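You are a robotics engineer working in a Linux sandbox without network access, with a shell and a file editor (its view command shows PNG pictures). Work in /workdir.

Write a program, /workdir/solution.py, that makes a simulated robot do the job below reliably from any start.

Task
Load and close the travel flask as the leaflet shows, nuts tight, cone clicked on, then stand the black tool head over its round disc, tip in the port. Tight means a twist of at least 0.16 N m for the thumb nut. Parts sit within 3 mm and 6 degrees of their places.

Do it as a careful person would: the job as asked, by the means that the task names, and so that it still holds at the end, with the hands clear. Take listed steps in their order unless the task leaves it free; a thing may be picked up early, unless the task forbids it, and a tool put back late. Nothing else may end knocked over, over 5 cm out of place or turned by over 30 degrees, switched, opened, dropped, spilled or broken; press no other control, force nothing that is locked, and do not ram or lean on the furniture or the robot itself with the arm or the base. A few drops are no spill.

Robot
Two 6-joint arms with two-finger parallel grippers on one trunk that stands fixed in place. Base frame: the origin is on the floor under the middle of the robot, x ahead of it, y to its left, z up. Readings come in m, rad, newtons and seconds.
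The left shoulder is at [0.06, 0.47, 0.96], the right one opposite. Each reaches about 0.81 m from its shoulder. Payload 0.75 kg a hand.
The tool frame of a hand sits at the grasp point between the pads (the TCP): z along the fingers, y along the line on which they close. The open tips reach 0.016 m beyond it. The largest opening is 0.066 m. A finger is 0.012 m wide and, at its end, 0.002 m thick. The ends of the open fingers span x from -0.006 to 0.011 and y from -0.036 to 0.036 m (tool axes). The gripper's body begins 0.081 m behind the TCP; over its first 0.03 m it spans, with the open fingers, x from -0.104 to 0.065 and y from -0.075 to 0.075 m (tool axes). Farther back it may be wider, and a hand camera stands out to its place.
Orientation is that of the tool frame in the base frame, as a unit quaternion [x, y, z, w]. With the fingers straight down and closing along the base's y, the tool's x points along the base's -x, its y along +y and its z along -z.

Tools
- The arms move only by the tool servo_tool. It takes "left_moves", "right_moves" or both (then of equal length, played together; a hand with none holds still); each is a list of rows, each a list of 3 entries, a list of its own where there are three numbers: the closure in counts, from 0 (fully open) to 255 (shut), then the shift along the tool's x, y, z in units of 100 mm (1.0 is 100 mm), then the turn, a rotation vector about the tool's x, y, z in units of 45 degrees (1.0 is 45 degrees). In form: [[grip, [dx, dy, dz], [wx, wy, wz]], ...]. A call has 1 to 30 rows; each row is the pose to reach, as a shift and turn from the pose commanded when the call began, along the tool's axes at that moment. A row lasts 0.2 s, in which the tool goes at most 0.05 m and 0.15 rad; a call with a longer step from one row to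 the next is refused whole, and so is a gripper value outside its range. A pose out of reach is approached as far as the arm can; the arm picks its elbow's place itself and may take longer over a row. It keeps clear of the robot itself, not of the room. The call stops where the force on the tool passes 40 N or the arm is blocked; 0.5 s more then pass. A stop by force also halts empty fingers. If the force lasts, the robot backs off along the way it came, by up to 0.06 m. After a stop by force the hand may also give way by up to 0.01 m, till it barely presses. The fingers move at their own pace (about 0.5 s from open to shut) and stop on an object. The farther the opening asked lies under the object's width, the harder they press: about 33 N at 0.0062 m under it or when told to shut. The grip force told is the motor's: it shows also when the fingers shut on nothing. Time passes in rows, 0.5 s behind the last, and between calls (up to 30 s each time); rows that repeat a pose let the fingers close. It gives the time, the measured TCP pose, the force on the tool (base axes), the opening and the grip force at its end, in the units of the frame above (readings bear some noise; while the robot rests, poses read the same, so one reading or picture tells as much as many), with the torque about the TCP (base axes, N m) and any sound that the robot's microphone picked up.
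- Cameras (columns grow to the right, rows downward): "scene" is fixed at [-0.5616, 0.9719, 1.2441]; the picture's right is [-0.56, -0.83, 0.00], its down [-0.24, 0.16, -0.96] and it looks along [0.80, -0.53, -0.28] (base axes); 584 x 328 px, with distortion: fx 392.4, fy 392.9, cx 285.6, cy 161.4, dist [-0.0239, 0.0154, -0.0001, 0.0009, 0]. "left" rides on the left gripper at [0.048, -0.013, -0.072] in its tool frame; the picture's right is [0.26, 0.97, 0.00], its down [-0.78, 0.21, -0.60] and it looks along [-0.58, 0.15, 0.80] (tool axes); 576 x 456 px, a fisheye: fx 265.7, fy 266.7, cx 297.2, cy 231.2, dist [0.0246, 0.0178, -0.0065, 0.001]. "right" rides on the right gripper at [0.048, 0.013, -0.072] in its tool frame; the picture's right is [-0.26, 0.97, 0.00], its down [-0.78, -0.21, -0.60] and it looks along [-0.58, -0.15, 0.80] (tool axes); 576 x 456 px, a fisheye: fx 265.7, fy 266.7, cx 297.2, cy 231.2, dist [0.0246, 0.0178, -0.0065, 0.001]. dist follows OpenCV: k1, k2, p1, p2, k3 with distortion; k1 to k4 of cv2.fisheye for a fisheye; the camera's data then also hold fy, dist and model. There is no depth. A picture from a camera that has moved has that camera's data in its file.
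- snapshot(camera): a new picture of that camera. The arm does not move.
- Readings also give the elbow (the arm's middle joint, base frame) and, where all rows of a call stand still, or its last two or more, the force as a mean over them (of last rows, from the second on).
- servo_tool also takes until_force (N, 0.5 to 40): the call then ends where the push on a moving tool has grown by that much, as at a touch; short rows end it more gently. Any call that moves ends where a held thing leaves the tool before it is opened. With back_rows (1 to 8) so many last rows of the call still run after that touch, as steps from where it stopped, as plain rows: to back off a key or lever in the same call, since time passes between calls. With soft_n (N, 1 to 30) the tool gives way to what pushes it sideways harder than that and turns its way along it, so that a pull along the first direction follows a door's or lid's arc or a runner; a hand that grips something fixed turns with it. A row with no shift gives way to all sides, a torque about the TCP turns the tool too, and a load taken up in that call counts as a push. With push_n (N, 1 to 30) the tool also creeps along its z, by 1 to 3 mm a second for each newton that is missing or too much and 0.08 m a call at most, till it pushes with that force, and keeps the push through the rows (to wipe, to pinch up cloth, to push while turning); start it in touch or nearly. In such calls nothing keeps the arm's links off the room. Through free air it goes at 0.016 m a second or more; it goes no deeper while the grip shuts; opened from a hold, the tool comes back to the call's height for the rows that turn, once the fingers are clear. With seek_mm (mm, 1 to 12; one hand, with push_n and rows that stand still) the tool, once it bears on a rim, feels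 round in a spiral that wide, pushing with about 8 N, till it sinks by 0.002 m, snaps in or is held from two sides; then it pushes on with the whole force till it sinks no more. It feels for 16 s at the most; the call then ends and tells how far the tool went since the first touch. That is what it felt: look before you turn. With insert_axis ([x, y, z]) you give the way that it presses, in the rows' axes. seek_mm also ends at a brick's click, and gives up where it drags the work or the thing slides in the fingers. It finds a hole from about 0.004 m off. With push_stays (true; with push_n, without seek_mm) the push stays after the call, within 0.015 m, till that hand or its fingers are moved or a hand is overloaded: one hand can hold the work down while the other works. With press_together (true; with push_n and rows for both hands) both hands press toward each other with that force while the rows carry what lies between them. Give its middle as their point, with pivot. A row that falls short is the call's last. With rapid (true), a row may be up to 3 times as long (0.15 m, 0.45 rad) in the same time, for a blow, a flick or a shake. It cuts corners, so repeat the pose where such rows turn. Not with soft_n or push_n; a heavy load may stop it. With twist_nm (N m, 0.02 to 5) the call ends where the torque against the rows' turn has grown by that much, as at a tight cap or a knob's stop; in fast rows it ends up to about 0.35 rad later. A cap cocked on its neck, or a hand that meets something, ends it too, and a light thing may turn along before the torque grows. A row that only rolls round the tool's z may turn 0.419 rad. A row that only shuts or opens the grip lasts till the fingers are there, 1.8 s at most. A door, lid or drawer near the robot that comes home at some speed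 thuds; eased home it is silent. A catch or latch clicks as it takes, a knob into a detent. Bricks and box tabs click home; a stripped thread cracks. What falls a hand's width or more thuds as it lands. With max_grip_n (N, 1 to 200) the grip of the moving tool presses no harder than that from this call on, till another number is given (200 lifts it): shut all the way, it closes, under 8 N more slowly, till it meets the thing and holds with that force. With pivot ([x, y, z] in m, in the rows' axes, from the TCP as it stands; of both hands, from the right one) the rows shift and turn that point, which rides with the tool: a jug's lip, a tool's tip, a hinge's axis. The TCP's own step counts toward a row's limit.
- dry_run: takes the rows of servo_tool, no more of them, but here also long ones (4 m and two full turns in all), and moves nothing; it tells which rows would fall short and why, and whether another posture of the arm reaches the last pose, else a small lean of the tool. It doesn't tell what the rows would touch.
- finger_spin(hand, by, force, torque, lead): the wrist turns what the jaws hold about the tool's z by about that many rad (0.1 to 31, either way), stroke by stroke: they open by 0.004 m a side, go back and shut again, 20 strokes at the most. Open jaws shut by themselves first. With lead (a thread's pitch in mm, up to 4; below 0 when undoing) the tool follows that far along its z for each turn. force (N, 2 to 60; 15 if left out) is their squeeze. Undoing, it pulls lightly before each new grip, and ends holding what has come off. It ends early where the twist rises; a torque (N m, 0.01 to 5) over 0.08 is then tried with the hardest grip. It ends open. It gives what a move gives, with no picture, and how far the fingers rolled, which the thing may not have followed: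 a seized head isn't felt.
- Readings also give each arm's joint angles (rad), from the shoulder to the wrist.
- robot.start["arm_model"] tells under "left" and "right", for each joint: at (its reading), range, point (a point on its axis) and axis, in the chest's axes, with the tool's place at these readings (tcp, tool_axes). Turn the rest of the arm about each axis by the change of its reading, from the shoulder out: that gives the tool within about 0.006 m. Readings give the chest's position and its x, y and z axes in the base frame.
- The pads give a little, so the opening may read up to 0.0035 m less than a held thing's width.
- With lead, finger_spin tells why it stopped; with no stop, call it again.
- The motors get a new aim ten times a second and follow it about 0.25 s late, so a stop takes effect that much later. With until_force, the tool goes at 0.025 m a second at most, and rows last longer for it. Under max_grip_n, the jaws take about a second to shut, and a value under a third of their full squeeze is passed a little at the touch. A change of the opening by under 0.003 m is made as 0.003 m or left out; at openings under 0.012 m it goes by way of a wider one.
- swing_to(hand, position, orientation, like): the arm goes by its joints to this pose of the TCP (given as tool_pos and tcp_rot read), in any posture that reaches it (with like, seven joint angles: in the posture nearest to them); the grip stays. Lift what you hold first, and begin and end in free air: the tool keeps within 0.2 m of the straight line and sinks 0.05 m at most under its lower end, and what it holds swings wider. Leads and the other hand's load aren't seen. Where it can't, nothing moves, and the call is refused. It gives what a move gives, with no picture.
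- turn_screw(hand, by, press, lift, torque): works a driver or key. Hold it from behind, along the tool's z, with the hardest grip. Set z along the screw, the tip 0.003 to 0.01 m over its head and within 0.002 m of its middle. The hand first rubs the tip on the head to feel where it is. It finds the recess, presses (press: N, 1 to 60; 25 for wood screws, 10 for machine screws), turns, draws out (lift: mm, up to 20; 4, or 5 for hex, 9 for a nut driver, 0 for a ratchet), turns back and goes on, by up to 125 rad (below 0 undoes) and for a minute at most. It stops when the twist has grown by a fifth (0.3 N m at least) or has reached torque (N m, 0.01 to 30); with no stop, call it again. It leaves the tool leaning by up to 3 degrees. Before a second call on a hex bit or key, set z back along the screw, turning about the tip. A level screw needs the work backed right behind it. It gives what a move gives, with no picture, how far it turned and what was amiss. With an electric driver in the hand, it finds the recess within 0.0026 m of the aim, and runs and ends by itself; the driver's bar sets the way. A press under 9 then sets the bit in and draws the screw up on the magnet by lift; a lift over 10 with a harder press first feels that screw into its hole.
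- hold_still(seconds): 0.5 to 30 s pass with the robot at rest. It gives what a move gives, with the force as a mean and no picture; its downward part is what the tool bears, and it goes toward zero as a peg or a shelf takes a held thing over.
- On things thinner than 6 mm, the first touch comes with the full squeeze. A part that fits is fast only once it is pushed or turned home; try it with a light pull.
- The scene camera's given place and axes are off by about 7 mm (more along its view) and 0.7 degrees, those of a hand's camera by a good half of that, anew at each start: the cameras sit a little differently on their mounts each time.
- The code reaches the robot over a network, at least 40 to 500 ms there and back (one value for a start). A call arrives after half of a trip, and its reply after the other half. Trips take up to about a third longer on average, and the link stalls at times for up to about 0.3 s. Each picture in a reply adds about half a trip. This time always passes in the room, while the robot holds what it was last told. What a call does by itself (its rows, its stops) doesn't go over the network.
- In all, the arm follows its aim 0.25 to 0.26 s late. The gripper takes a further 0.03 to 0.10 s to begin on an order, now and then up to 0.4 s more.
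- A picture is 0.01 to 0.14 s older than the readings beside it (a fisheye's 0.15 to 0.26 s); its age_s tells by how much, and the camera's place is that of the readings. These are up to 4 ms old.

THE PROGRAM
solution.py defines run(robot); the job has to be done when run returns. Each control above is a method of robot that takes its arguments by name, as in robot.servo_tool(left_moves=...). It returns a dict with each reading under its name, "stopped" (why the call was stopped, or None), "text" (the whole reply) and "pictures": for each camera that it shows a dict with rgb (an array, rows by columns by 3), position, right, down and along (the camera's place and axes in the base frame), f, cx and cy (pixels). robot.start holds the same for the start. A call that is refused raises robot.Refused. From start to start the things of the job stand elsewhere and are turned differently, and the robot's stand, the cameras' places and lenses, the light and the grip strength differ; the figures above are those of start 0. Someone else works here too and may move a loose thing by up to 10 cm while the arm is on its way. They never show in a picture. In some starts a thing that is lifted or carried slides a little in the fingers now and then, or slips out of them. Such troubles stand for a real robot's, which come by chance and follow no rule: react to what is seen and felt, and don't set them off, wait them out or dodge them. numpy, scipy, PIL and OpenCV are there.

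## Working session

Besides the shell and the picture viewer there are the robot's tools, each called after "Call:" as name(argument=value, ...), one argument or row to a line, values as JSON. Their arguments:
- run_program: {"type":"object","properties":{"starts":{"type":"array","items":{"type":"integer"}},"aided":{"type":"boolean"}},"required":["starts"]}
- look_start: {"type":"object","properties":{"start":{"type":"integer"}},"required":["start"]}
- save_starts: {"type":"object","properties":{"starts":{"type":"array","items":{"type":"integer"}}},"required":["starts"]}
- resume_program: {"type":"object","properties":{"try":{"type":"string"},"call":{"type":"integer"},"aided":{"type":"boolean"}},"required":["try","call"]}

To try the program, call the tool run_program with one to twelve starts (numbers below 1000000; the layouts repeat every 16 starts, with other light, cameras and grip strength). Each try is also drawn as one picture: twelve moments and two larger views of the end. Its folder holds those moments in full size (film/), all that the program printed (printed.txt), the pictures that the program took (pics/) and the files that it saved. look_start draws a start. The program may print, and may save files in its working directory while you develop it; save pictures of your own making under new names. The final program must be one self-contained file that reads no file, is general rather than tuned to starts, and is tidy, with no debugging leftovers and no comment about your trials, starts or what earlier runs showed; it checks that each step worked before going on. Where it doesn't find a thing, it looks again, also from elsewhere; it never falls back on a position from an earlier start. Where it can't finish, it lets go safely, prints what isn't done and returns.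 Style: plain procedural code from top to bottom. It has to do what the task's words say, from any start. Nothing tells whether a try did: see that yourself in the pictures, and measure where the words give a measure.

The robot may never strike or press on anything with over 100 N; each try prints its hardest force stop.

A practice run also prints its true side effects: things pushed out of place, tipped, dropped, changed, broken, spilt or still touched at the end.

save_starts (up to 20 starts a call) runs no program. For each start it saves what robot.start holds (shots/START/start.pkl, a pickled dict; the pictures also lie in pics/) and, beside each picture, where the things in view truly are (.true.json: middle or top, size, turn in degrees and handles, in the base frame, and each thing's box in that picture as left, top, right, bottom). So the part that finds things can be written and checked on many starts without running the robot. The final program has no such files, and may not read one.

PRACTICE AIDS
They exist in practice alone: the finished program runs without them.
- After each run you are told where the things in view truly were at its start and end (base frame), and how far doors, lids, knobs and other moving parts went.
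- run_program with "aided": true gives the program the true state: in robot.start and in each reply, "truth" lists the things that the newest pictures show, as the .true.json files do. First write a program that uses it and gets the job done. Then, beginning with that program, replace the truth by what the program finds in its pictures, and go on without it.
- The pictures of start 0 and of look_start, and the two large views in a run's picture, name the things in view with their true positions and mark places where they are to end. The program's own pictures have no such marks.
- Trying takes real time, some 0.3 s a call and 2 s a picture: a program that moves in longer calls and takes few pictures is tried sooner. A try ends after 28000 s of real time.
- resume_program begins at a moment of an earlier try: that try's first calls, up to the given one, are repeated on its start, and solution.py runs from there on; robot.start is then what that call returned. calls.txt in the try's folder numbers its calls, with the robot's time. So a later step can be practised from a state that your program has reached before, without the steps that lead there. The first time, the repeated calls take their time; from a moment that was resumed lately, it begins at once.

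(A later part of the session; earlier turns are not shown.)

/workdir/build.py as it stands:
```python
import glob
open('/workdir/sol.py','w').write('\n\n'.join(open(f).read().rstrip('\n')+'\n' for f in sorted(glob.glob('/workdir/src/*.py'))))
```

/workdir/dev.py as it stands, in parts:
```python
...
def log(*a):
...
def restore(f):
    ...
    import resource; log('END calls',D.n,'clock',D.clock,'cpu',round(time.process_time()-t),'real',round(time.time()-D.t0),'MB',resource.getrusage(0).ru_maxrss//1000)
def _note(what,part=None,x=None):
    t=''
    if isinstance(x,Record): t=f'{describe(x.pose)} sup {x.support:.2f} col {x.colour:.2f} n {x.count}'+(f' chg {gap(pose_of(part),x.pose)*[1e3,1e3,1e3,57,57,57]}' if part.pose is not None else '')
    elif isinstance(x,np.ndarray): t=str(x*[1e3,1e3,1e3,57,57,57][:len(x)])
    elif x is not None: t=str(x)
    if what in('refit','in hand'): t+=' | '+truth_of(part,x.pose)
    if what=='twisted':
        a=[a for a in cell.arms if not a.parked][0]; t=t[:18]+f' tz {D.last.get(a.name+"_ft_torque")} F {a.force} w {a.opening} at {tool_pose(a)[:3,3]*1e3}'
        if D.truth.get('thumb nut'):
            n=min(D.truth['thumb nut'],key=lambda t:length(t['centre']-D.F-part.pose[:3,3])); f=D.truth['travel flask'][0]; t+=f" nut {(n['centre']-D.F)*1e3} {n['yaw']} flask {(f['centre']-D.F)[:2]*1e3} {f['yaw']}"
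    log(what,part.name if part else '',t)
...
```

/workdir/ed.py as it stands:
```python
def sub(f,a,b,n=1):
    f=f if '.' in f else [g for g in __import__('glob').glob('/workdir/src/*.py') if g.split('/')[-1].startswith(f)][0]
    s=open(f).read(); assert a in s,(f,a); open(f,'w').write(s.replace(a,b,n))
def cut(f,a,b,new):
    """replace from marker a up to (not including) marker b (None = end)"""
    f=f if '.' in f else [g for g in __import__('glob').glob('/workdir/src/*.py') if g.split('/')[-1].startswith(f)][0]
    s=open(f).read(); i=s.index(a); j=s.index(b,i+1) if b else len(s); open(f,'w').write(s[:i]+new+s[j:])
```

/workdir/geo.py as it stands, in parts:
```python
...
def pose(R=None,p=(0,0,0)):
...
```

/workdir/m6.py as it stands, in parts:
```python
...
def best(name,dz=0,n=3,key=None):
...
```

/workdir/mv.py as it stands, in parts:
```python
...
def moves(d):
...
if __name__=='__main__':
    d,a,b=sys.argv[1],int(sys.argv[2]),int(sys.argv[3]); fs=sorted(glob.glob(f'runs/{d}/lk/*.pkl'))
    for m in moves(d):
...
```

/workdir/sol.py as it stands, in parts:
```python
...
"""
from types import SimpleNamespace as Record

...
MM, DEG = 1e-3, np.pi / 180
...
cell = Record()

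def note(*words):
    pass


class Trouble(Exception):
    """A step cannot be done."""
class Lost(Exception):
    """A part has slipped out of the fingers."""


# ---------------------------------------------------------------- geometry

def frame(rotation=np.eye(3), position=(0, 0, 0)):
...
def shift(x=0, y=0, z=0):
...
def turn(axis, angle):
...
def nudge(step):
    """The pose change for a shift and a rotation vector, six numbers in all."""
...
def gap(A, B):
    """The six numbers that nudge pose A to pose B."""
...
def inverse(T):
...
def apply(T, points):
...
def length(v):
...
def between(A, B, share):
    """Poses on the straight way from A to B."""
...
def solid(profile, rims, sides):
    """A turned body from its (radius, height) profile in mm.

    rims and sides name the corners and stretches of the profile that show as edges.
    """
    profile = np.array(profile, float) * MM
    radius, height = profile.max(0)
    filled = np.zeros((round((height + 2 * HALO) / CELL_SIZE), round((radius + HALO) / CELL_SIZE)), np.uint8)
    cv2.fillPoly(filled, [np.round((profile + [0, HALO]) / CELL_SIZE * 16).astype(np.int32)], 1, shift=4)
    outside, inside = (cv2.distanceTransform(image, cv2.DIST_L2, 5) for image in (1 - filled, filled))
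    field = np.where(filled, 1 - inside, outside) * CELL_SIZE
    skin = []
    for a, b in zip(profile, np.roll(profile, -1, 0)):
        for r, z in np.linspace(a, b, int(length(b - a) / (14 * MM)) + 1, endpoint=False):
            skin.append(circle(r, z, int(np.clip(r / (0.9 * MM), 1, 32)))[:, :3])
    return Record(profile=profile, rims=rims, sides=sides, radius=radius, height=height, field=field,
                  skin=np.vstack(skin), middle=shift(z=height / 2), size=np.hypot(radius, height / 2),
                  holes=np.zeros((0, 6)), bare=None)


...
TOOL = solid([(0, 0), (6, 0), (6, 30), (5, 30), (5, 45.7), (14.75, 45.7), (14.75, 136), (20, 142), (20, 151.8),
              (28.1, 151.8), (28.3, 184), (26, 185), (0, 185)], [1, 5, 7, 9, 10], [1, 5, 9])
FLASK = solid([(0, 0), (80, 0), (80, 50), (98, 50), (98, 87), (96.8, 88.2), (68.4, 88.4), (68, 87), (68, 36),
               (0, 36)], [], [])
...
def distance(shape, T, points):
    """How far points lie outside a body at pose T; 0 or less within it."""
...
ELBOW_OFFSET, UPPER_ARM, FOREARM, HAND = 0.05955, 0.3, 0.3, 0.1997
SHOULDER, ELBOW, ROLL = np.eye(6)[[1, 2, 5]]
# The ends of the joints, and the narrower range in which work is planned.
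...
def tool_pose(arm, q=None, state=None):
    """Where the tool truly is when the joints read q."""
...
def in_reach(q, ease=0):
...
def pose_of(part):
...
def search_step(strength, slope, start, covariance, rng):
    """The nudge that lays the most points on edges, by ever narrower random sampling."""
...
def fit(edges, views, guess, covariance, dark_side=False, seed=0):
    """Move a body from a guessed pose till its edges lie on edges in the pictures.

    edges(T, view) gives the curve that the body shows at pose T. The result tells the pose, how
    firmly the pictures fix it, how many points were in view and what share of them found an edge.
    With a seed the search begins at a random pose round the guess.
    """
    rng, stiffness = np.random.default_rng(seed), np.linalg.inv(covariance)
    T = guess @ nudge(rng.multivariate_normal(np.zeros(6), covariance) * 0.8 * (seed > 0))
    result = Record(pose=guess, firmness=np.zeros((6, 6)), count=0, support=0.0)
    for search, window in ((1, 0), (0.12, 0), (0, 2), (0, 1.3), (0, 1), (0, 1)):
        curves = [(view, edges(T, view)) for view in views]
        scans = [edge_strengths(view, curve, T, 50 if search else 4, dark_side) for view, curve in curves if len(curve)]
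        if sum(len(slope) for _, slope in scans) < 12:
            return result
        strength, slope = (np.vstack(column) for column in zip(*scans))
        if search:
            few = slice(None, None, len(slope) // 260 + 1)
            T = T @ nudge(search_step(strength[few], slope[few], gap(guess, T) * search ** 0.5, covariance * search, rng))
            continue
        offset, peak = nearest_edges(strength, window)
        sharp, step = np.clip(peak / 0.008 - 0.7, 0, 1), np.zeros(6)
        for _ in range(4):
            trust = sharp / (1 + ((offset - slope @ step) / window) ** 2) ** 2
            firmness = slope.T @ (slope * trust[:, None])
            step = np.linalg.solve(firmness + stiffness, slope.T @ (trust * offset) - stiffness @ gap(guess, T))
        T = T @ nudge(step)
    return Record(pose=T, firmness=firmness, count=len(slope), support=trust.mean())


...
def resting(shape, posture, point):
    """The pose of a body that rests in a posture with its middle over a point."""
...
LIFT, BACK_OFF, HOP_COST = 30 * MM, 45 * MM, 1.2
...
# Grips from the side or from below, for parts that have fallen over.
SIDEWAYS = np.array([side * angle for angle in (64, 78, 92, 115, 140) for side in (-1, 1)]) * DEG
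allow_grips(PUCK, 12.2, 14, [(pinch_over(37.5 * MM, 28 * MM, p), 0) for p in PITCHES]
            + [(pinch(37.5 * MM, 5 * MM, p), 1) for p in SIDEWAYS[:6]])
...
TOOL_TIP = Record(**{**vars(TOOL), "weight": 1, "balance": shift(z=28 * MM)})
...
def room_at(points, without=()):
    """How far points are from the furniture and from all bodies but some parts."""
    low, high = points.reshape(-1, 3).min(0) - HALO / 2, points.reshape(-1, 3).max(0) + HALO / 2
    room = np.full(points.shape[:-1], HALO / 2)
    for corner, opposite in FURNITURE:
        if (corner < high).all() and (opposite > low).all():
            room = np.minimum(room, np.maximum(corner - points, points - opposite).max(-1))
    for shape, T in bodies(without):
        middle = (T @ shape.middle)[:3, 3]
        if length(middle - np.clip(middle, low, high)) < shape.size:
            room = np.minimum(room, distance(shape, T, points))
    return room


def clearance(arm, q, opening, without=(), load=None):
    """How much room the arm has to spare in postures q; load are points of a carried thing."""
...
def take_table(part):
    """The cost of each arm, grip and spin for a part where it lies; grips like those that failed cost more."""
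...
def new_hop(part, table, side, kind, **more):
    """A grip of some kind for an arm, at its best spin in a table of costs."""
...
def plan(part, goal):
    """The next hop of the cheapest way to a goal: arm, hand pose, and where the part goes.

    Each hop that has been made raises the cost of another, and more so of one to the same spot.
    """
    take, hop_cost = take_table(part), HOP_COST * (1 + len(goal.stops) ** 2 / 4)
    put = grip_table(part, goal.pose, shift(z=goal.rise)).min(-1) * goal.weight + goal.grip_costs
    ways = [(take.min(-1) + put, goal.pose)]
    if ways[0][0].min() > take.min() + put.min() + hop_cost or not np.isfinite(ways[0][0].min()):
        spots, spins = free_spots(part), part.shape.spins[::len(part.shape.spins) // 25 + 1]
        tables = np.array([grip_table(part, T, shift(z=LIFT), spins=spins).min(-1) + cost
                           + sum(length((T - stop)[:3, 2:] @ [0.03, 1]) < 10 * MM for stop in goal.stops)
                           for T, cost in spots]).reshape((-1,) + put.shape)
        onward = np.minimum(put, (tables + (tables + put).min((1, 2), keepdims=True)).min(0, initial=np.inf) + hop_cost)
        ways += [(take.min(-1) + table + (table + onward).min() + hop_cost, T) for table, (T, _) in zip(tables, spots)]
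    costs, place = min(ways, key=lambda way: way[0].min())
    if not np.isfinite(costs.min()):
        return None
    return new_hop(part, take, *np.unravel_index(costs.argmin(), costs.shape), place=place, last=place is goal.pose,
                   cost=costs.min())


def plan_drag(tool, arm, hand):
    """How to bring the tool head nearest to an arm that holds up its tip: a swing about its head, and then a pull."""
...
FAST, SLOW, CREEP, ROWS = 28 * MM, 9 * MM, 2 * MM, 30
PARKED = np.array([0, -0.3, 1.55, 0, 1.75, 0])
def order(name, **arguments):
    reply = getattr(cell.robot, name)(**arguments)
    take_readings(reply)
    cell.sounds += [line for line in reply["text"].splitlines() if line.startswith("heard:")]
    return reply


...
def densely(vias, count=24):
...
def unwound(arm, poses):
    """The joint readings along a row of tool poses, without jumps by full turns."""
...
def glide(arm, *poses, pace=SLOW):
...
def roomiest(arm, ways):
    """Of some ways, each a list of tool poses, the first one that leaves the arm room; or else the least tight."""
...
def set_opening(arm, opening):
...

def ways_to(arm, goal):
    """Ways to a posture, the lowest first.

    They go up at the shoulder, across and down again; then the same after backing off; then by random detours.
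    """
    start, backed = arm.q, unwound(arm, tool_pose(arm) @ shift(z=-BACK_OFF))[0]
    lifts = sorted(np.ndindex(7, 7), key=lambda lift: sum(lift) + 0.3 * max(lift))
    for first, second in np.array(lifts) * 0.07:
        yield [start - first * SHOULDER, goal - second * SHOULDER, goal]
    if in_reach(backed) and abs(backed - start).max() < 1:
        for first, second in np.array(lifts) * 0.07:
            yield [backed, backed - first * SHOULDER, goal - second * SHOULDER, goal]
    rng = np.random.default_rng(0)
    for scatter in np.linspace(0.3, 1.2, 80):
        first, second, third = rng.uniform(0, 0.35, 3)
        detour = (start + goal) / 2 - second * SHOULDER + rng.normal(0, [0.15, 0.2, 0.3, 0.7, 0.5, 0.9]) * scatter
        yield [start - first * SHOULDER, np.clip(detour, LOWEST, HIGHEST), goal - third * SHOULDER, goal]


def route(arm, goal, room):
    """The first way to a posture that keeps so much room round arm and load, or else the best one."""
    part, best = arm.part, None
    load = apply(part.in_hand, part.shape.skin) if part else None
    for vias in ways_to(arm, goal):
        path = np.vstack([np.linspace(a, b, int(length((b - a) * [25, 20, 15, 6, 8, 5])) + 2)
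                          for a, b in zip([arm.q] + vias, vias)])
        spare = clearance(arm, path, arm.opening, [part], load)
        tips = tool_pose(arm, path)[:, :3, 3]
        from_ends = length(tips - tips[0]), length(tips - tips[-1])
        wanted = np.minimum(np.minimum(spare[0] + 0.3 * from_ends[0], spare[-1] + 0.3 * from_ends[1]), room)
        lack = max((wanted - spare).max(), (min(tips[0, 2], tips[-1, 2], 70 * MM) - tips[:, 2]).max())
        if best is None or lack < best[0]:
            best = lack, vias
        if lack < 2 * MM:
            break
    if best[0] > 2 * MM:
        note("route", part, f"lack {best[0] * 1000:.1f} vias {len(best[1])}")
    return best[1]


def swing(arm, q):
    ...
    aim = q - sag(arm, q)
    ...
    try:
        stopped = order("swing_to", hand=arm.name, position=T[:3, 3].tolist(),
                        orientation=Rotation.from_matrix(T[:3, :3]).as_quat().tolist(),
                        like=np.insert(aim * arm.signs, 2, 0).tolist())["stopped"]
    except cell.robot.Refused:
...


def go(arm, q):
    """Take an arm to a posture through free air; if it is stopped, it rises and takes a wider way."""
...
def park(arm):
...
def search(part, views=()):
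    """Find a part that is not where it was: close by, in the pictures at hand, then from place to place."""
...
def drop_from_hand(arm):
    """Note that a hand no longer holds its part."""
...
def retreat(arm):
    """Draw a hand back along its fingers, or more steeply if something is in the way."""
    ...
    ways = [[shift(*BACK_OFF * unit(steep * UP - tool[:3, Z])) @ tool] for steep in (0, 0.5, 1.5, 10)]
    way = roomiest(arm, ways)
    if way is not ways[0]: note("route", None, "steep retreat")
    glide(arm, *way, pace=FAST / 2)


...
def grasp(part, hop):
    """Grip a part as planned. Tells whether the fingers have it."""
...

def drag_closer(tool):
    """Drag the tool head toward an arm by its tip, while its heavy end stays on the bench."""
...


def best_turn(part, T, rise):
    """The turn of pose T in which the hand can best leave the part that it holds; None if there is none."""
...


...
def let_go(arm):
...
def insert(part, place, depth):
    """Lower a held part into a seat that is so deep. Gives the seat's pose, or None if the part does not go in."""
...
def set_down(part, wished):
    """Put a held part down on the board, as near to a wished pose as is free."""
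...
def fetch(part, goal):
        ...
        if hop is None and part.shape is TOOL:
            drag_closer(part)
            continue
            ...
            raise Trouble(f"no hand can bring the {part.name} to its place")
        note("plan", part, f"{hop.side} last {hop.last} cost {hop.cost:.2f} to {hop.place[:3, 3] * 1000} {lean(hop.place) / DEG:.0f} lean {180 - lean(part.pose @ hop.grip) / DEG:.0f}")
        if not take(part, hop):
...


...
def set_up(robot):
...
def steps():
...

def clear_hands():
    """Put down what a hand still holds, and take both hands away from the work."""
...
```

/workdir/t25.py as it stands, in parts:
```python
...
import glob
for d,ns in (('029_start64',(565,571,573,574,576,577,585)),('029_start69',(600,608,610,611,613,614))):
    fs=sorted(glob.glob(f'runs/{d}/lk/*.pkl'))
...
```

```bash
cd /workdir; grep -hE "  ! " runs/029*/log.txt | grep -v -e "torque grew" | sed -e 's/^\[[0-9]* [0-9]*s\] *//' -e 's/[0-9.]\+/N/g' | cut -c1-150 | sort | uniq -c | sort -rn | head -30; for d in runs/029*; do echo "## ${d: -2}: $(grep -E "search|left the|route|arrived|weak" $d/log.txt | sed -e 's/  */ /g' -e 's/\[ /[/g' -e 's/^\[\([0-9]*\) [0-9]*s\]/\1/' | cut -c1-75 | tr '\n' ';')"; done
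```

```text
     11 ! servo_tool None | heard: snap
      6 ! servo_tool stopped in row N (left hand): the held thing left the tool; the commanded pose is now the measured one | stopped in row N (left hand): th
      3 ! servo_tool stopped in row N (right hand): the held thing left the tool; the commanded pose is now the measured one | stopped in row N (right hand): 
      2 ! servo_tool None | the left tool went since the first touch: [-N, N, -N]
      1 ! servo_tool None | the left tool went since the first touch: [N, N, -N]
## 50: 39 search cone [];42 search cone [-67.6 -154.8 0.8] lean 0.8 az -143 sup 0.88 col 0.81 n 98;73 ! servo_tool stopped in row 6 (left hand): the held thing left the tool;;77 search teal puck [-94. -95.4 1. ] lean 1.3 az -101 sup 0.72 col 0.63 n 1;125 route purple puck lack 3.2 vias 4;143 ! servo_tool stopped in row 7 (left hand): the held thing left the tool;147 search purple puck [-94.9 -94.5 -1.6] lean 0.3 az -2 sup 0.84 col 0.60 ;266 ! servo_tool stopped in row 8 (right hand): the held thing left the too;270 search first nut [-47.5 -278.8 6.2] lean 41.5 az 86 sup 0.81 col 0.92 n;446 look: weak localisation 0.54;
## 64: 53 ! servo_tool stopped in row 7 (left hand): the held thing left the tool;;57 search teal puck [-39.7 -278.8 5. ] lean 14.8 az 2 sup 0.82 col 0.66 n 1;67 search teal puck [-16.2 -343.4 -0.2] lean 0.6 az -114 sup 0.77 col 0.75 ;696 route lack 13.8 vias 4;
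## 65: 
## 67: 92 route lack 3.8 vias 3;486 ! servo_tool stopped in row 4 (left hand): the held thing left the tool;490 search disc [45.5 -188.1 0.1] lean 1.7 az -176 sup 0.80 col 0.86 n 127;
## 69: 208 ! servo_tool stopped in row 7 (right hand): the held thing left the too;212 search first nut [3.2 -273.2 -3.3] lean 11.5 az 148 sup 0.81 col 0.93 n;598 route lack 2.2 vias 4;
## 70: 143 search orange puck [-32.6 -126.6 0.5] lean 1.0 az -166 sup 0.75 col 0.7;155 route orange puck lack 3.4 vias 4;194 route lack 2.9 vias 4;
## 71: 
## 73: 102 search purple puck [-28.4 -153.8 1. ] lean 0.5 az -20 sup 0.69 col 0.80;180 search orange puck [-27.4 -154.5 -0.4] lean 0.3 az -162 sup 0.63 col 0.;
## 75: 37 search cone [];40 search cone [-96.2 -144.9 -0.1] lean 2.4 az -73 sup 0.70 col 0.72 n 103;565 route lack 3.7 vias 4;
## 77: 
## 78: 177 look: weak localisation 0.55;540 route lack 3.0 vias 4;609 route lack 11.8 vias 4;
## 79: 171 search lid [2. 182.1 0.2] lean 0.5 az 55 sup 0.80 col 0.43 n 214;184 route lid lack 4.5 vias 3;219 ! servo_tool stopped in row 12 (right hand): the held thing left the to;223 search first nut [-51.6 -193.5 -4.6] lean 8.7 az 105 sup 0.91 col 0.94 ;243 ! servo_tool stopped in row 7 (left hand): the held thing left the tool;247 search first nut [-52.7 -188.7 -1.9] lean 0.9 az -27 sup 0.79 col 0.86 ;282 ! servo_tool stopped in row 9 (left hand): the held thing left the tool;286 search first nut [-35.6 -156.1 -0.3] lean 1.7 az -60 sup 0.84 col 0.91 ;633 search tool head [162.8 -321.6 3.3] lean 81.5 az 80 sup 0.73 col 0.85 n;645 route lack 3.2 vias 4;661 route lack 2.2 vias 4;715 route lack 12.3 vias 4;
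```

```bash
cd /workdir; cat > t27.py <<'E'
from dev import *
from mv import moves
import glob,re
for d in sorted(glob.glob('runs/029*')+glob.glob('runs/027*')+glob.glob('runs/028*')):
    L=open(d+'/log.txt').read().split('\n'); fs=sorted(glob.glob(d+'/lk/*.pkl'))
    for i,l in enumerate(L):
        if 'held thing left' in l:
            n=int(l[1:].split()[0]); prev=[x for x in L[:i] if 'None | stops' not in x][-2:]
            print(d[-11:],n,re.search(r'row \d+',l)[0],'|',' ; '.join(re.sub(r'\s+',' ',p)[:42] for p in prev), l.split(']')[0])
for d,n in (('029_start64',696),('029_start78',609),('029_start79',715)):
    fs=sorted(glob.glob(f'runs/{d}/lk/*.pkl'))
    for m in moves(d):
        if m['n']>=n-3:
            restore(f'runs/{d}/ck/{n}.pkl'); arm=[x for x in cell.arms if x.name==m['arm']][0]
            P=densely(m['path'],5) if len(m['path'])<6 else m['path'][::2]
            print(d,m['n'],m['arm'],np.round(clearance(arm,P,.041)*1e3).astype(int).tolist(),np.round(tool_pose(arm,P)[:,2,3]*1e3).astype(int).tolist())
E
OMP_NUM_THREADS=1 python3 t27.py
```

```text
027_start56 505 row 7 | [501 1138s] refit disc [ 45. -184.9 -0.1]  ; [503 1141s] grip disc [-0.2 -0.5 0.2 -0. 0 [505 1146s
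027_start58 234 row 7 | [231 444s] refit lid [ 0.1 225.6 0.4] lean ; [232 446s] grip lid [ 0.6 1. -0.4 -0.1 0.1 [234 450s
027_start58 716 row 9 | [711 1676s] refit cone [ -68.4 -154.5 -0.1 ; [714 1681s] grip cone [-0.9 0.9 0.1 0.2 -0 [716 1685s
029_start50 73 row 6 | [70 169s] refit teal puck [-95.1 -95.6 0.2 ; [71 172s] grip teal puck [-0.5 0.6 0.3 0.  [73 176s
029_start50 143 row 7 | [140 330s] refit purple puck [-96.8 -94.3  ; [141 333s] grip purple puck [-0.8 0.4 -0.2 [143 337s
029_start50 266 row 8 | [261 602s] refit first nut [ -48.5 -277.3  ; [264 608s] grip first nut [-0. -2.4 2.1 0. [266 613s
029_start64 53 row 7 | [50 120s] risen teal puck 31 of 30 ; [52 122s] in hand teal puck [ -77.7 -341.8 [53 125s
029_start67 486 row 4 | [481 1074s] refit disc [ 45.2 -185. 0. ] l ; [484 1079s] grip disc [-0.1 1. -0.8 -0.3 0 [486 1083s
029_start69 208 row 7 | [205 451s] refit first nut [ -1.5 -271.5 0 ; [206 453s] grip first nut [-0.5 -0.1 0. 0. [208 457s
029_start79 219 row 12 | [216 490s] risen first nut 30 of 30 ; [218 491s] in hand first nut [ -73.5 -226. [219 495s
029_start79 243 row 7 | [239 543s] refit first nut [ -52.9 -190.4  ; [241 547s] grip first nut [-0.1 -0.4 2. 0. [243 551s
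029_start79 282 row 9 | [279 622s] refit first nut [ -36.2 -155.4  ; [280 624s] grip first nut [ 0.2 -0.3 0.4 - [282 629s
029_start64 694 left [4, 5, 15] [200, 205, 211]
029_start64 698 left [15, 3, -1, 15, 15, 15, 15, 15, 15, 15, 15, 15, 15, 15, 15, 15, 15, 15, 15, 15, 15] [212, 241, 270, 298, 326, 353, 363, 372, 380, 386, 392, 394, 397, 401, 406, 411, 401, 390, 378, 366, 353]
029_start78 607 left [4, 5, 15] [201, 206, 212]
029_start78 611 left [15, 7, 4, 1, 2, 15, 15, 15, 15, 15, 15, 15, 15, 15, 15, 15, 15, 15, 15, 15, 15] [213, 229, 245, 261, 277, 293, 335, 371, 401, 423, 438, 431, 427, 425, 427, 434, 420, 405, 389, 372, 354]
029_start79 713 left [4, 5, 15] [198, 204, 209]
029_start79 717 left [15, 6, 2, 2, 15, 15, 15, 15, 15, 15, 15, 15, 15, 15, 15, 15, 15, 15, 15, 15, 15] [211, 232, 253, 274, 294, 314, 331, 346, 359, 369, 377, 369, 363, 358, 356, 357, 356, 356, 355, 354, 353]
```

```bash
cd /workdir; cat > t28.py <<'E'
from dev import *
import glob
np.set_printoptions(precision=2)
for d in sorted(glob.glob('runs/029*')):
    f=sorted(glob.glob(d+'/ck/*.pkl'),key=lambda f:int(f.split('/')[-1][:-4]))[-1]; restore(f)
    if cell.done<11: continue
    arm=[a for a in cell.arms if not a.parked][0]; T=tool_pose(arm)
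    print(d[-2:],arm.name,arm.q,'back',unwound(arm,T@shift(z=-BACK_OFF))[0],'z',T[:3,2],'dist',round(length((T-cell.parts[5].pose)[:2,3])*1e3))
E
OMP_NUM_THREADS=1 python3 t28.py
```

```text
50 right [0.63 0.68 1.26 1.65 0.81 1.23] back [0.56 0.58 1.42 1.67 0.88 1.17] z [ 0.1   0.98 -0.16] dist 50
64 left [-1.16  0.78  0.97  1.07  2.12  1.13] back [-1.22  0.92  0.65  1.16  2.25  1.3 ] z [ 0.45  0.84 -0.31] dist 49
65 right [0.61 0.85 0.98 1.52 1.35 1.39] back [0.53 0.81 1.03 1.51 1.43 1.37] z [-0.42  0.9  -0.1 ] dist 55
67 left [-0.27  0.88  0.8  -1.12  2.15 -1.19] back [-0.21  1.16  0.2  -1.36  2.3  -1.56] z [-0.78 -0.55 -0.29] dist 53
69 left [-0.26  0.8   0.92 -1.11  2.17 -1.18] back [-0.21  0.97  0.54 -1.23  2.3  -1.38] z [-0.76 -0.57 -0.3 ] dist 50
70 left [-0.21  0.81  1.03 -1.24  2.11 -1.03] back [-0.14  0.93  0.77 -1.3   2.21 -1.16] z [-0.71 -0.69 -0.15] dist 51
71 right [ 1.27  0.77  1.09 -1.5   1.15 -1.31] back [ 1.35  0.7   1.19 -1.49  1.22 -1.27] z [ 0.99  0.09 -0.13] dist 52
73 left [-0.24  0.88  0.92 -1.23  2.16 -1.2 ] back [-0.18  1.05  0.58 -1.33  2.26 -1.39] z [-0.77 -0.63 -0.12] dist 52
75 left [-0.25  0.89  0.87 -1.18  2.16 -1.26] back [-0.19  1.08  0.48 -1.31  2.27 -1.48] z [-0.76 -0.63 -0.16] dist 54
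78 left [-1.05  0.94  0.66  1.18  2.12  1.31] back [-1.11  1.16  0.19  1.33  2.25  1.58] z [ 0.44  0.85 -0.3 ] dist 50
79 left [-1.04  0.95  0.66  1.16  2.1   1.32] back [-1.1   1.17  0.19  1.32  2.23  1.59] z [ 0.43  0.85 -0.3 ] dist 50
```

```bash
cd /workdir; cat > e2.py <<'E'
from ed import *
sub('c','SHOULDER, ELBOW, ROLL = np.eye(6)[[1, 2, 5]]','WAIST, SHOULDER, ELBOW, ROLL = np.eye(6)[[0, 1, 2, 5]]')
cut('g','def ways_to','    rng = np.random.default_rng(0)','''def ways_to(arm, goal):
    """Ways to a posture, the lowest first.

    They go up at the shoulder, across and down again; then the same after a step back or aside; then by
    random detours.
    """
    start, backed = arm.q, unwound(arm, tool_pose(arm) @ shift(z=-BACK_OFF))[0]
    lifts = np.array(sorted(np.ndindex(7, 7), key=lambda lift: sum(lift) + 0.3 * max(lift))) * 0.07
    for aside in (start, backed, start + 0.15 * WAIST, start - 0.15 * WAIST):
        if aside is not backed or in_reach(backed) and abs(backed - start).max() < 1:
            for first, second in lifts:
                yield [aside, aside - first * SHOULDER, goal - second * SHOULDER, goal]
''')
sub('g','''    if best[0] > 2 * MM:
        note("route", part, f"lack {best[0] * 1000:.1f} vias {len(best[1])}")
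''','''    note("route" * int(best[0] > 2 * MM), part, f"lack {best[0] * 1000:.1f} vias {len(best[1])}")
''')
sub('i','''    way = roomiest(arm, ways)
    if way is not ways[0]: note("route", None, "steep retreat")
    glide(arm, *way, pace=FAST / 2)''','''    note("route" * (roomiest(arm, ways) is not ways[0]), None, "steep retreat")
    glide(arm, *roomiest(arm, ways), pace=FAST / 2)''')
sub('./dev.py',"def _note(what,part=None,x=None):\n","def _note(what,part=None,x=None):\n    if not what: return\n")
sub('b','holes=np.zeros((0, 6)), bare=None)','holes=np.zeros((0, 6)), bare=None, hull=None)')
sub('b','FLASK = solid(','''# All that the nub on the tool head's side may take up, whichever way it points.
TOOL.hull = solid([*TOOL.profile[:10] / MM, (39, 157), (39, 175), *TOOL.profile[10:] / MM], [], [])
FLASK = solid(''')
sub('f','room = np.minimum(room, distance(shape, T, points))','room = np.minimum(room, distance(shape.hull or shape, T, points))')
cut('i','def drag_closer','def best_turn','''def drag(tool, hop):
    """Drag the tool head by its gripped tip, while its heavy end stays on the bench."""
    arm = cell.arms[hop.side]
    start = shift(z=11 * MM) @ tool_pose(arm)
    swung, pulled = plan_drag(tool, arm, start)
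    glide(arm, start, between(start, swung @ start, 0.5), swung @ start, pulled @ start)
    dragged = tool_pose(arm) @ inverse(start) @ tool.pose
    heading = turn(Z, np.arctan2(*dragged[1::-1, Z]) - np.arctan2(*tool.pose[1::-1, Z]))
    tool.pose = resting(TOOL, heading @ frame(tool.pose[:3, :3]), (dragged @ TOOL.middle)[:2, 3])
    glide(arm, tool.pose @ hop.grip, pace=CREEP)
    set_opening(arm, TOOL_TIP.opening)
    retreat(arm)


def bring_closer(tool):
    """Bring the tool head nearer to the arm that best reaches its tip."""
    tool.shape = TOOL_TIP
    table = take_table(tool)
    if not np.isfinite(table.min()):
        raise Trouble(f"no hand reaches the {tool.name}")
    hop = new_hop(tool, table, *np.unravel_index(table.argmin(), table.shape)[:2])
    if grasp(tool, hop):
        drag(tool, hop)
    tool.shape = TOOL


''')
sub('i','drag_closer(part)','bring_closer(part)')
cut('k','def clear_hands',None,'''def lay_down(part):
    """Lower a held part straight down till it meets something, and let go."""
    drops = np.arange(400) * MM
    room = room_at(apply(shift(z=-drops) @ pose_of(part), part.shape.skin), [part]).min(1)
    glide(part.arm, shift(z=-drops[np.argmax(room < 1 * MM)]) @ tool_pose(part.arm))
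    let_go(part.arm)


def clear_hand(arm):
    """Put down what a hand still holds, and take the hand away from the work."""
    with suppress(*MISHAPS):
        if arm.part:
            set_down(arm.part, arm.part.pose)
    with suppress(*MISHAPS):
        if arm.part:
            lay_down(arm.part)
    with suppress(*MISHAPS):
        if arm.part:
            drop_from_hand(arm)
        if arm.grip == 255:
            set_opening(arm, arm.opening + 12 * MM)
        park(arm)


def run(robot):
    set_up(robot)
    to_do = steps()
    try:
        while to_do:
            _, step, *arguments = to_do[0]
            step(*arguments)
            to_do.pop(0)
    except MISHAPS as mishap:
        print(f"Stopped: {mishap}. Not done: {', '.join(name for name, *_ in to_do)}.")
    for arm in sorted(cell.arms, key=lambda arm: arm.parked):
        clear_hand(arm)
''')
sub('a','''    """A part has slipped out of the fingers."""
''','''    """A part has slipped out of the fingers."""


MISHAPS = Trouble, Lost, np.linalg.LinAlgError
''')
sub('a','from types import','from contextlib import suppress\nfrom types import')
sub('g','''    reply = getattr(cell.robot, name)(**arguments)
''','''    try:
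        reply = getattr(cell.robot, name)(**arguments)
    except cell.robot.Refused as refusal:
        raise Trouble(f"the robot refused a call ({refusal})") from refusal
''')
cut('g','    try:\n        stopped = order("swing_to"','def go(','''    with suppress(Trouble):
        reply = order("swing_to", hand=arm.name, position=T[:3, 3].tolist(),
                      orientation=Rotation.from_matrix(T[:3, :3]).as_quat().tolist(),
                      like=np.insert(aim * arm.signs, 2, 0).tolist())
        arm.aim, arm.aim_known = aim, not reply["stopped"]


''')
E
python3 e2.py; python3 build.py; python3 lint.py; grep -n "note(" sol.py | wc -l; awk 'length>120 && !/note\(/ {print NR": "$0}' sol.py
cat > t29.py <<'E'
from dev import *
import glob
sol.note=lambda *a:None
for d in sorted(glob.glob('runs/029*')):
    f=sorted(glob.glob(d+'/ck/*.pkl'),key=lambda f:int(f.split('/')[-1][:-4]))[-1]; restore(f)
    if cell.done<11: continue
    arm=[a for a in cell.arms if not a.parked][0]; t=time.time(); v=route(arm,PARKED,.014); P=densely([arm.q,*v],5)
    print(d[-2:],np.round(v[0]-arm.q,2).tolist(),np.round(clearance(arm,P,.041)*1e3).astype(int).tolist(),round(time.time()-t,1))
E
OMP_NUM_THREADS=1 python3 t29.py
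```

```text
unused local words in note
long 211 124
long 542 122
long 980 123
25
211: PEGS = [(solid([(0, 0), (2.5, 0), (2.5, 8), (0, 8)], [], []), shift(x * MM, y * MM)) for x, y in ((-48, -277), (-72, -225))]
542:             T = T @ nudge(search_step(strength[few], slope[few], gap(guess, T) * search ** 0.5, covariance * search, rng))
980:     return Record(side=side, kind=kind, grip=part.shape.spins[table[side, kind].argmin()] @ part.shape.grips[kind], **more)
50 [0.0, 0.0, 0.0, 0.0, 0.0, 0.0] [15, 15, 15, 15, 15, 15, 15, 15, 15, 15, 15, 15, 15, 15, 15, 15, 15, 15, 15, 15, 15] 0.0
64 [-0.15, 0.0, 0.0, 0.0, 0.0, 0.0] [15, 15, 15, 15, 15, 15, 15, 15, 15, 15, 15, 15, 15, 15, 15, 15, 15, 15, 15, 15, 15] 0.9
65 [0.0, 0.0, 0.0, 0.0, 0.0, 0.0] [15, 15, 15, 15, 15, 15, 15, 15, 15, 15, 15, 15, 15, 15, 15, 15, 15, 15, 15, 15, 15] 0.0
67 [0.15, 0.0, 0.0, 0.0, 0.0, 0.0] [15, 15, 15, 15, 15, 15, 15, 15, 15, 15, 15, 15, 15, 15, 15, 15, 15, 15, 15, 15, 15] 0.3
69 [0.15, 0.0, 0.0, 0.0, 0.0, 0.0] [15, 15, 15, 15, 15, 15, 15, 15, 15, 15, 15, 15, 15, 15, 15, 15, 15, 15, 15, 15, 15] 0.3
70 [0.15, 0.0, 0.0, 0.0, 0.0, 0.0] [15, 15, 15, 15, 15, 15, 15, 15, 15, 15, 15, 15, 15, 15, 15, 15, 15, 15, 15, 15, 15] 0.3
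71 [0.08, -0.06, 0.1, 0.01, 0.07, 0.04] [15, 15, 15, 15, 15, 15, 15, 15, 15, 15, 15, 15, 15, 15, 15, 15, 15, 15, 15, 15, 15] 0.5
73 [0.0, -0.03, 0.0, 0.0, 0.0, 0.0] [15, 15, 15, 15, 15, 14, 15, 15, 15, 15, 15, 15, 15, 15, 15, 15, 15, 15, 15, 15, 15] 1.6
75 [0.15, 0.0, 0.0, 0.0, 0.0, 0.0] [15, 15, 15, 15, 15, 15, 15, 15, 15, 15, 15, 15, 15, 15, 15, 15, 15, 15, 15, 15, 15] 0.4
78 [-0.15, 0.0, 0.0, 0.0, 0.0, 0.0] [15, 15, 15, 15, 15, 15, 15, 15, 15, 15, 15, 15, 15, 15, 15, 15, 15, 15, 15, 15, 15] 0.9
79 [-0.15, 0.0, 0.0, 0.0, 0.0, 0.0] [15, 15, 15, 15, 15, 15, 15, 15, 15, 15, 15, 15, 15, 15, 15, 15, 15, 15, 15, 15, 15] 0.9
```

```bash
cd /workdir; cat > e3.py <<'E'
from ed import *
sub('b','''PEGS = [(solid([(0, 0), (2.5, 0), (2.5, 8), (0, 8)], [], []), shift(x * MM, y * MM)) for x, y in ((-48, -277), (-72, -225))]''',
'''PEG = solid([(0, 0), (2.5, 0), (2.5, 8), (0, 8)], [], [])
PEGS = [(PEG, shift(-48 * MM, -277 * MM)), (PEG, shift(-72 * MM, -225 * MM))]''')
sub('d','''            few = slice(None, None, len(slope) // 260 + 1)
            T = T @ nudge(search_step(strength[few], slope[few], gap(guess, T) * search ** 0.5, covariance * search, rng))''',
'''            few, strayed = slice(None, None, len(slope) // 260 + 1), gap(guess, T) * search ** 0.5
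            T = T @ nudge(search_step(strength[few], slope[few], strayed, covariance * search, rng))''')
sub('f','''    return Record(side=side, kind=kind, grip=part.shape.spins[table[side, kind].argmin()] @ part.shape.grips[kind], **more)''',
'''    spin = part.shape.spins[table[side, kind].argmin()]
    return Record(side=side, kind=kind, grip=spin @ part.shape.grips[kind], **more)''')
sub('f','''    return new_hop(part, take, *np.unravel_index(costs.argmin(), costs.shape), place=place, last=place is goal.pose,
                   cost=costs.min())''','''    note("cost", part, f"{costs.min():.2f}")
    return new_hop(part, take, *np.unravel_index(costs.argmin(), costs.shape), place=place, last=place is goal.pose)''')
sub('i',' cost {hop.cost:.2f}','')
sub('f','''for side in (-1, 1)
                           for z, p in ((112''','''for side in (-1, 1)
                               for z, p in ((112''')
sub('f','''for side in (-1, 1)
                                for z, p in ((28''','''for side in (-1, 1)
                              for z, p in ((28''')
E
python3 e3.py; cat > build.py <<'E'
import glob,re
s='\n\n'.join(open(f).read().rstrip('\n')+'\n' for f in sorted(glob.glob('/workdir/src/*.py')))
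open('/workdir/sol.py','w').write(s)
s=s.replace('def note(*words):\n    pass\n\n\n','')
s=re.sub(r'(?m)^ +note\(.*\)\n','',s); assert 'note(' not in s
open('/workdir/final.py','w').write(s); compile(s,'final','exec')
E
python3 build.py; cat lint.py; python3 lint.py; wc final.py; cat solution.py; rm -f RESUME.bak
```

```text
import ast,builtins,symtable,sys,re
f=sys.argv[1] if len(sys.argv)>1 else 'sol.py'; src=open(f).read(); top=symtable.symtable(src,f,'exec')
defined={s.get_name() for s in top.get_symbols() if s.is_assigned() or s.is_imported() or s.is_namespace()}|set(dir(builtins))
def walk(t):
    for s in t.get_symbols():
        if s.is_global() and s.is_referenced() and s.get_name() not in defined: print('undefined',s.get_name(),'in',t.get_name())
        if t.get_type()=='function' and s.is_local() and not s.is_referenced() and not s.is_free() and s.get_name()[0] not in '_.' and len(re.findall(r'\b'+s.get_name()+r'\b',seg.get(t.get_name(),'')))==1: print('unused local',s.get_name(),'in',t.get_name())
    for c in t.get_children(): walk(c)
seg={n.name:ast.get_source_segment(src,n) for n in ast.walk(ast.parse(src)) if isinstance(n,ast.FunctionDef)}
walk(top)
for n in defined-set(dir(builtins)):
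    if len(re.findall(r'\b'+n+r'\b',src))<2 and n!='run': print('unused',n)
for i,l in enumerate(src.split('\n')):
    if len(l)>120 and 'note(' not in l: print('long',i+1,len(l))
unused local words in note
 2011 12532 93039 final.py
import sys; sys.path.insert(0,'/workdir')
from dev import run
```

```bash
cd /workdir; python3 lint.py final.py; df -h . | tail -1; du -sh runs
```

```text
/dev/vda        252G  6.3G   75G   8% /
4.7G	runs
```

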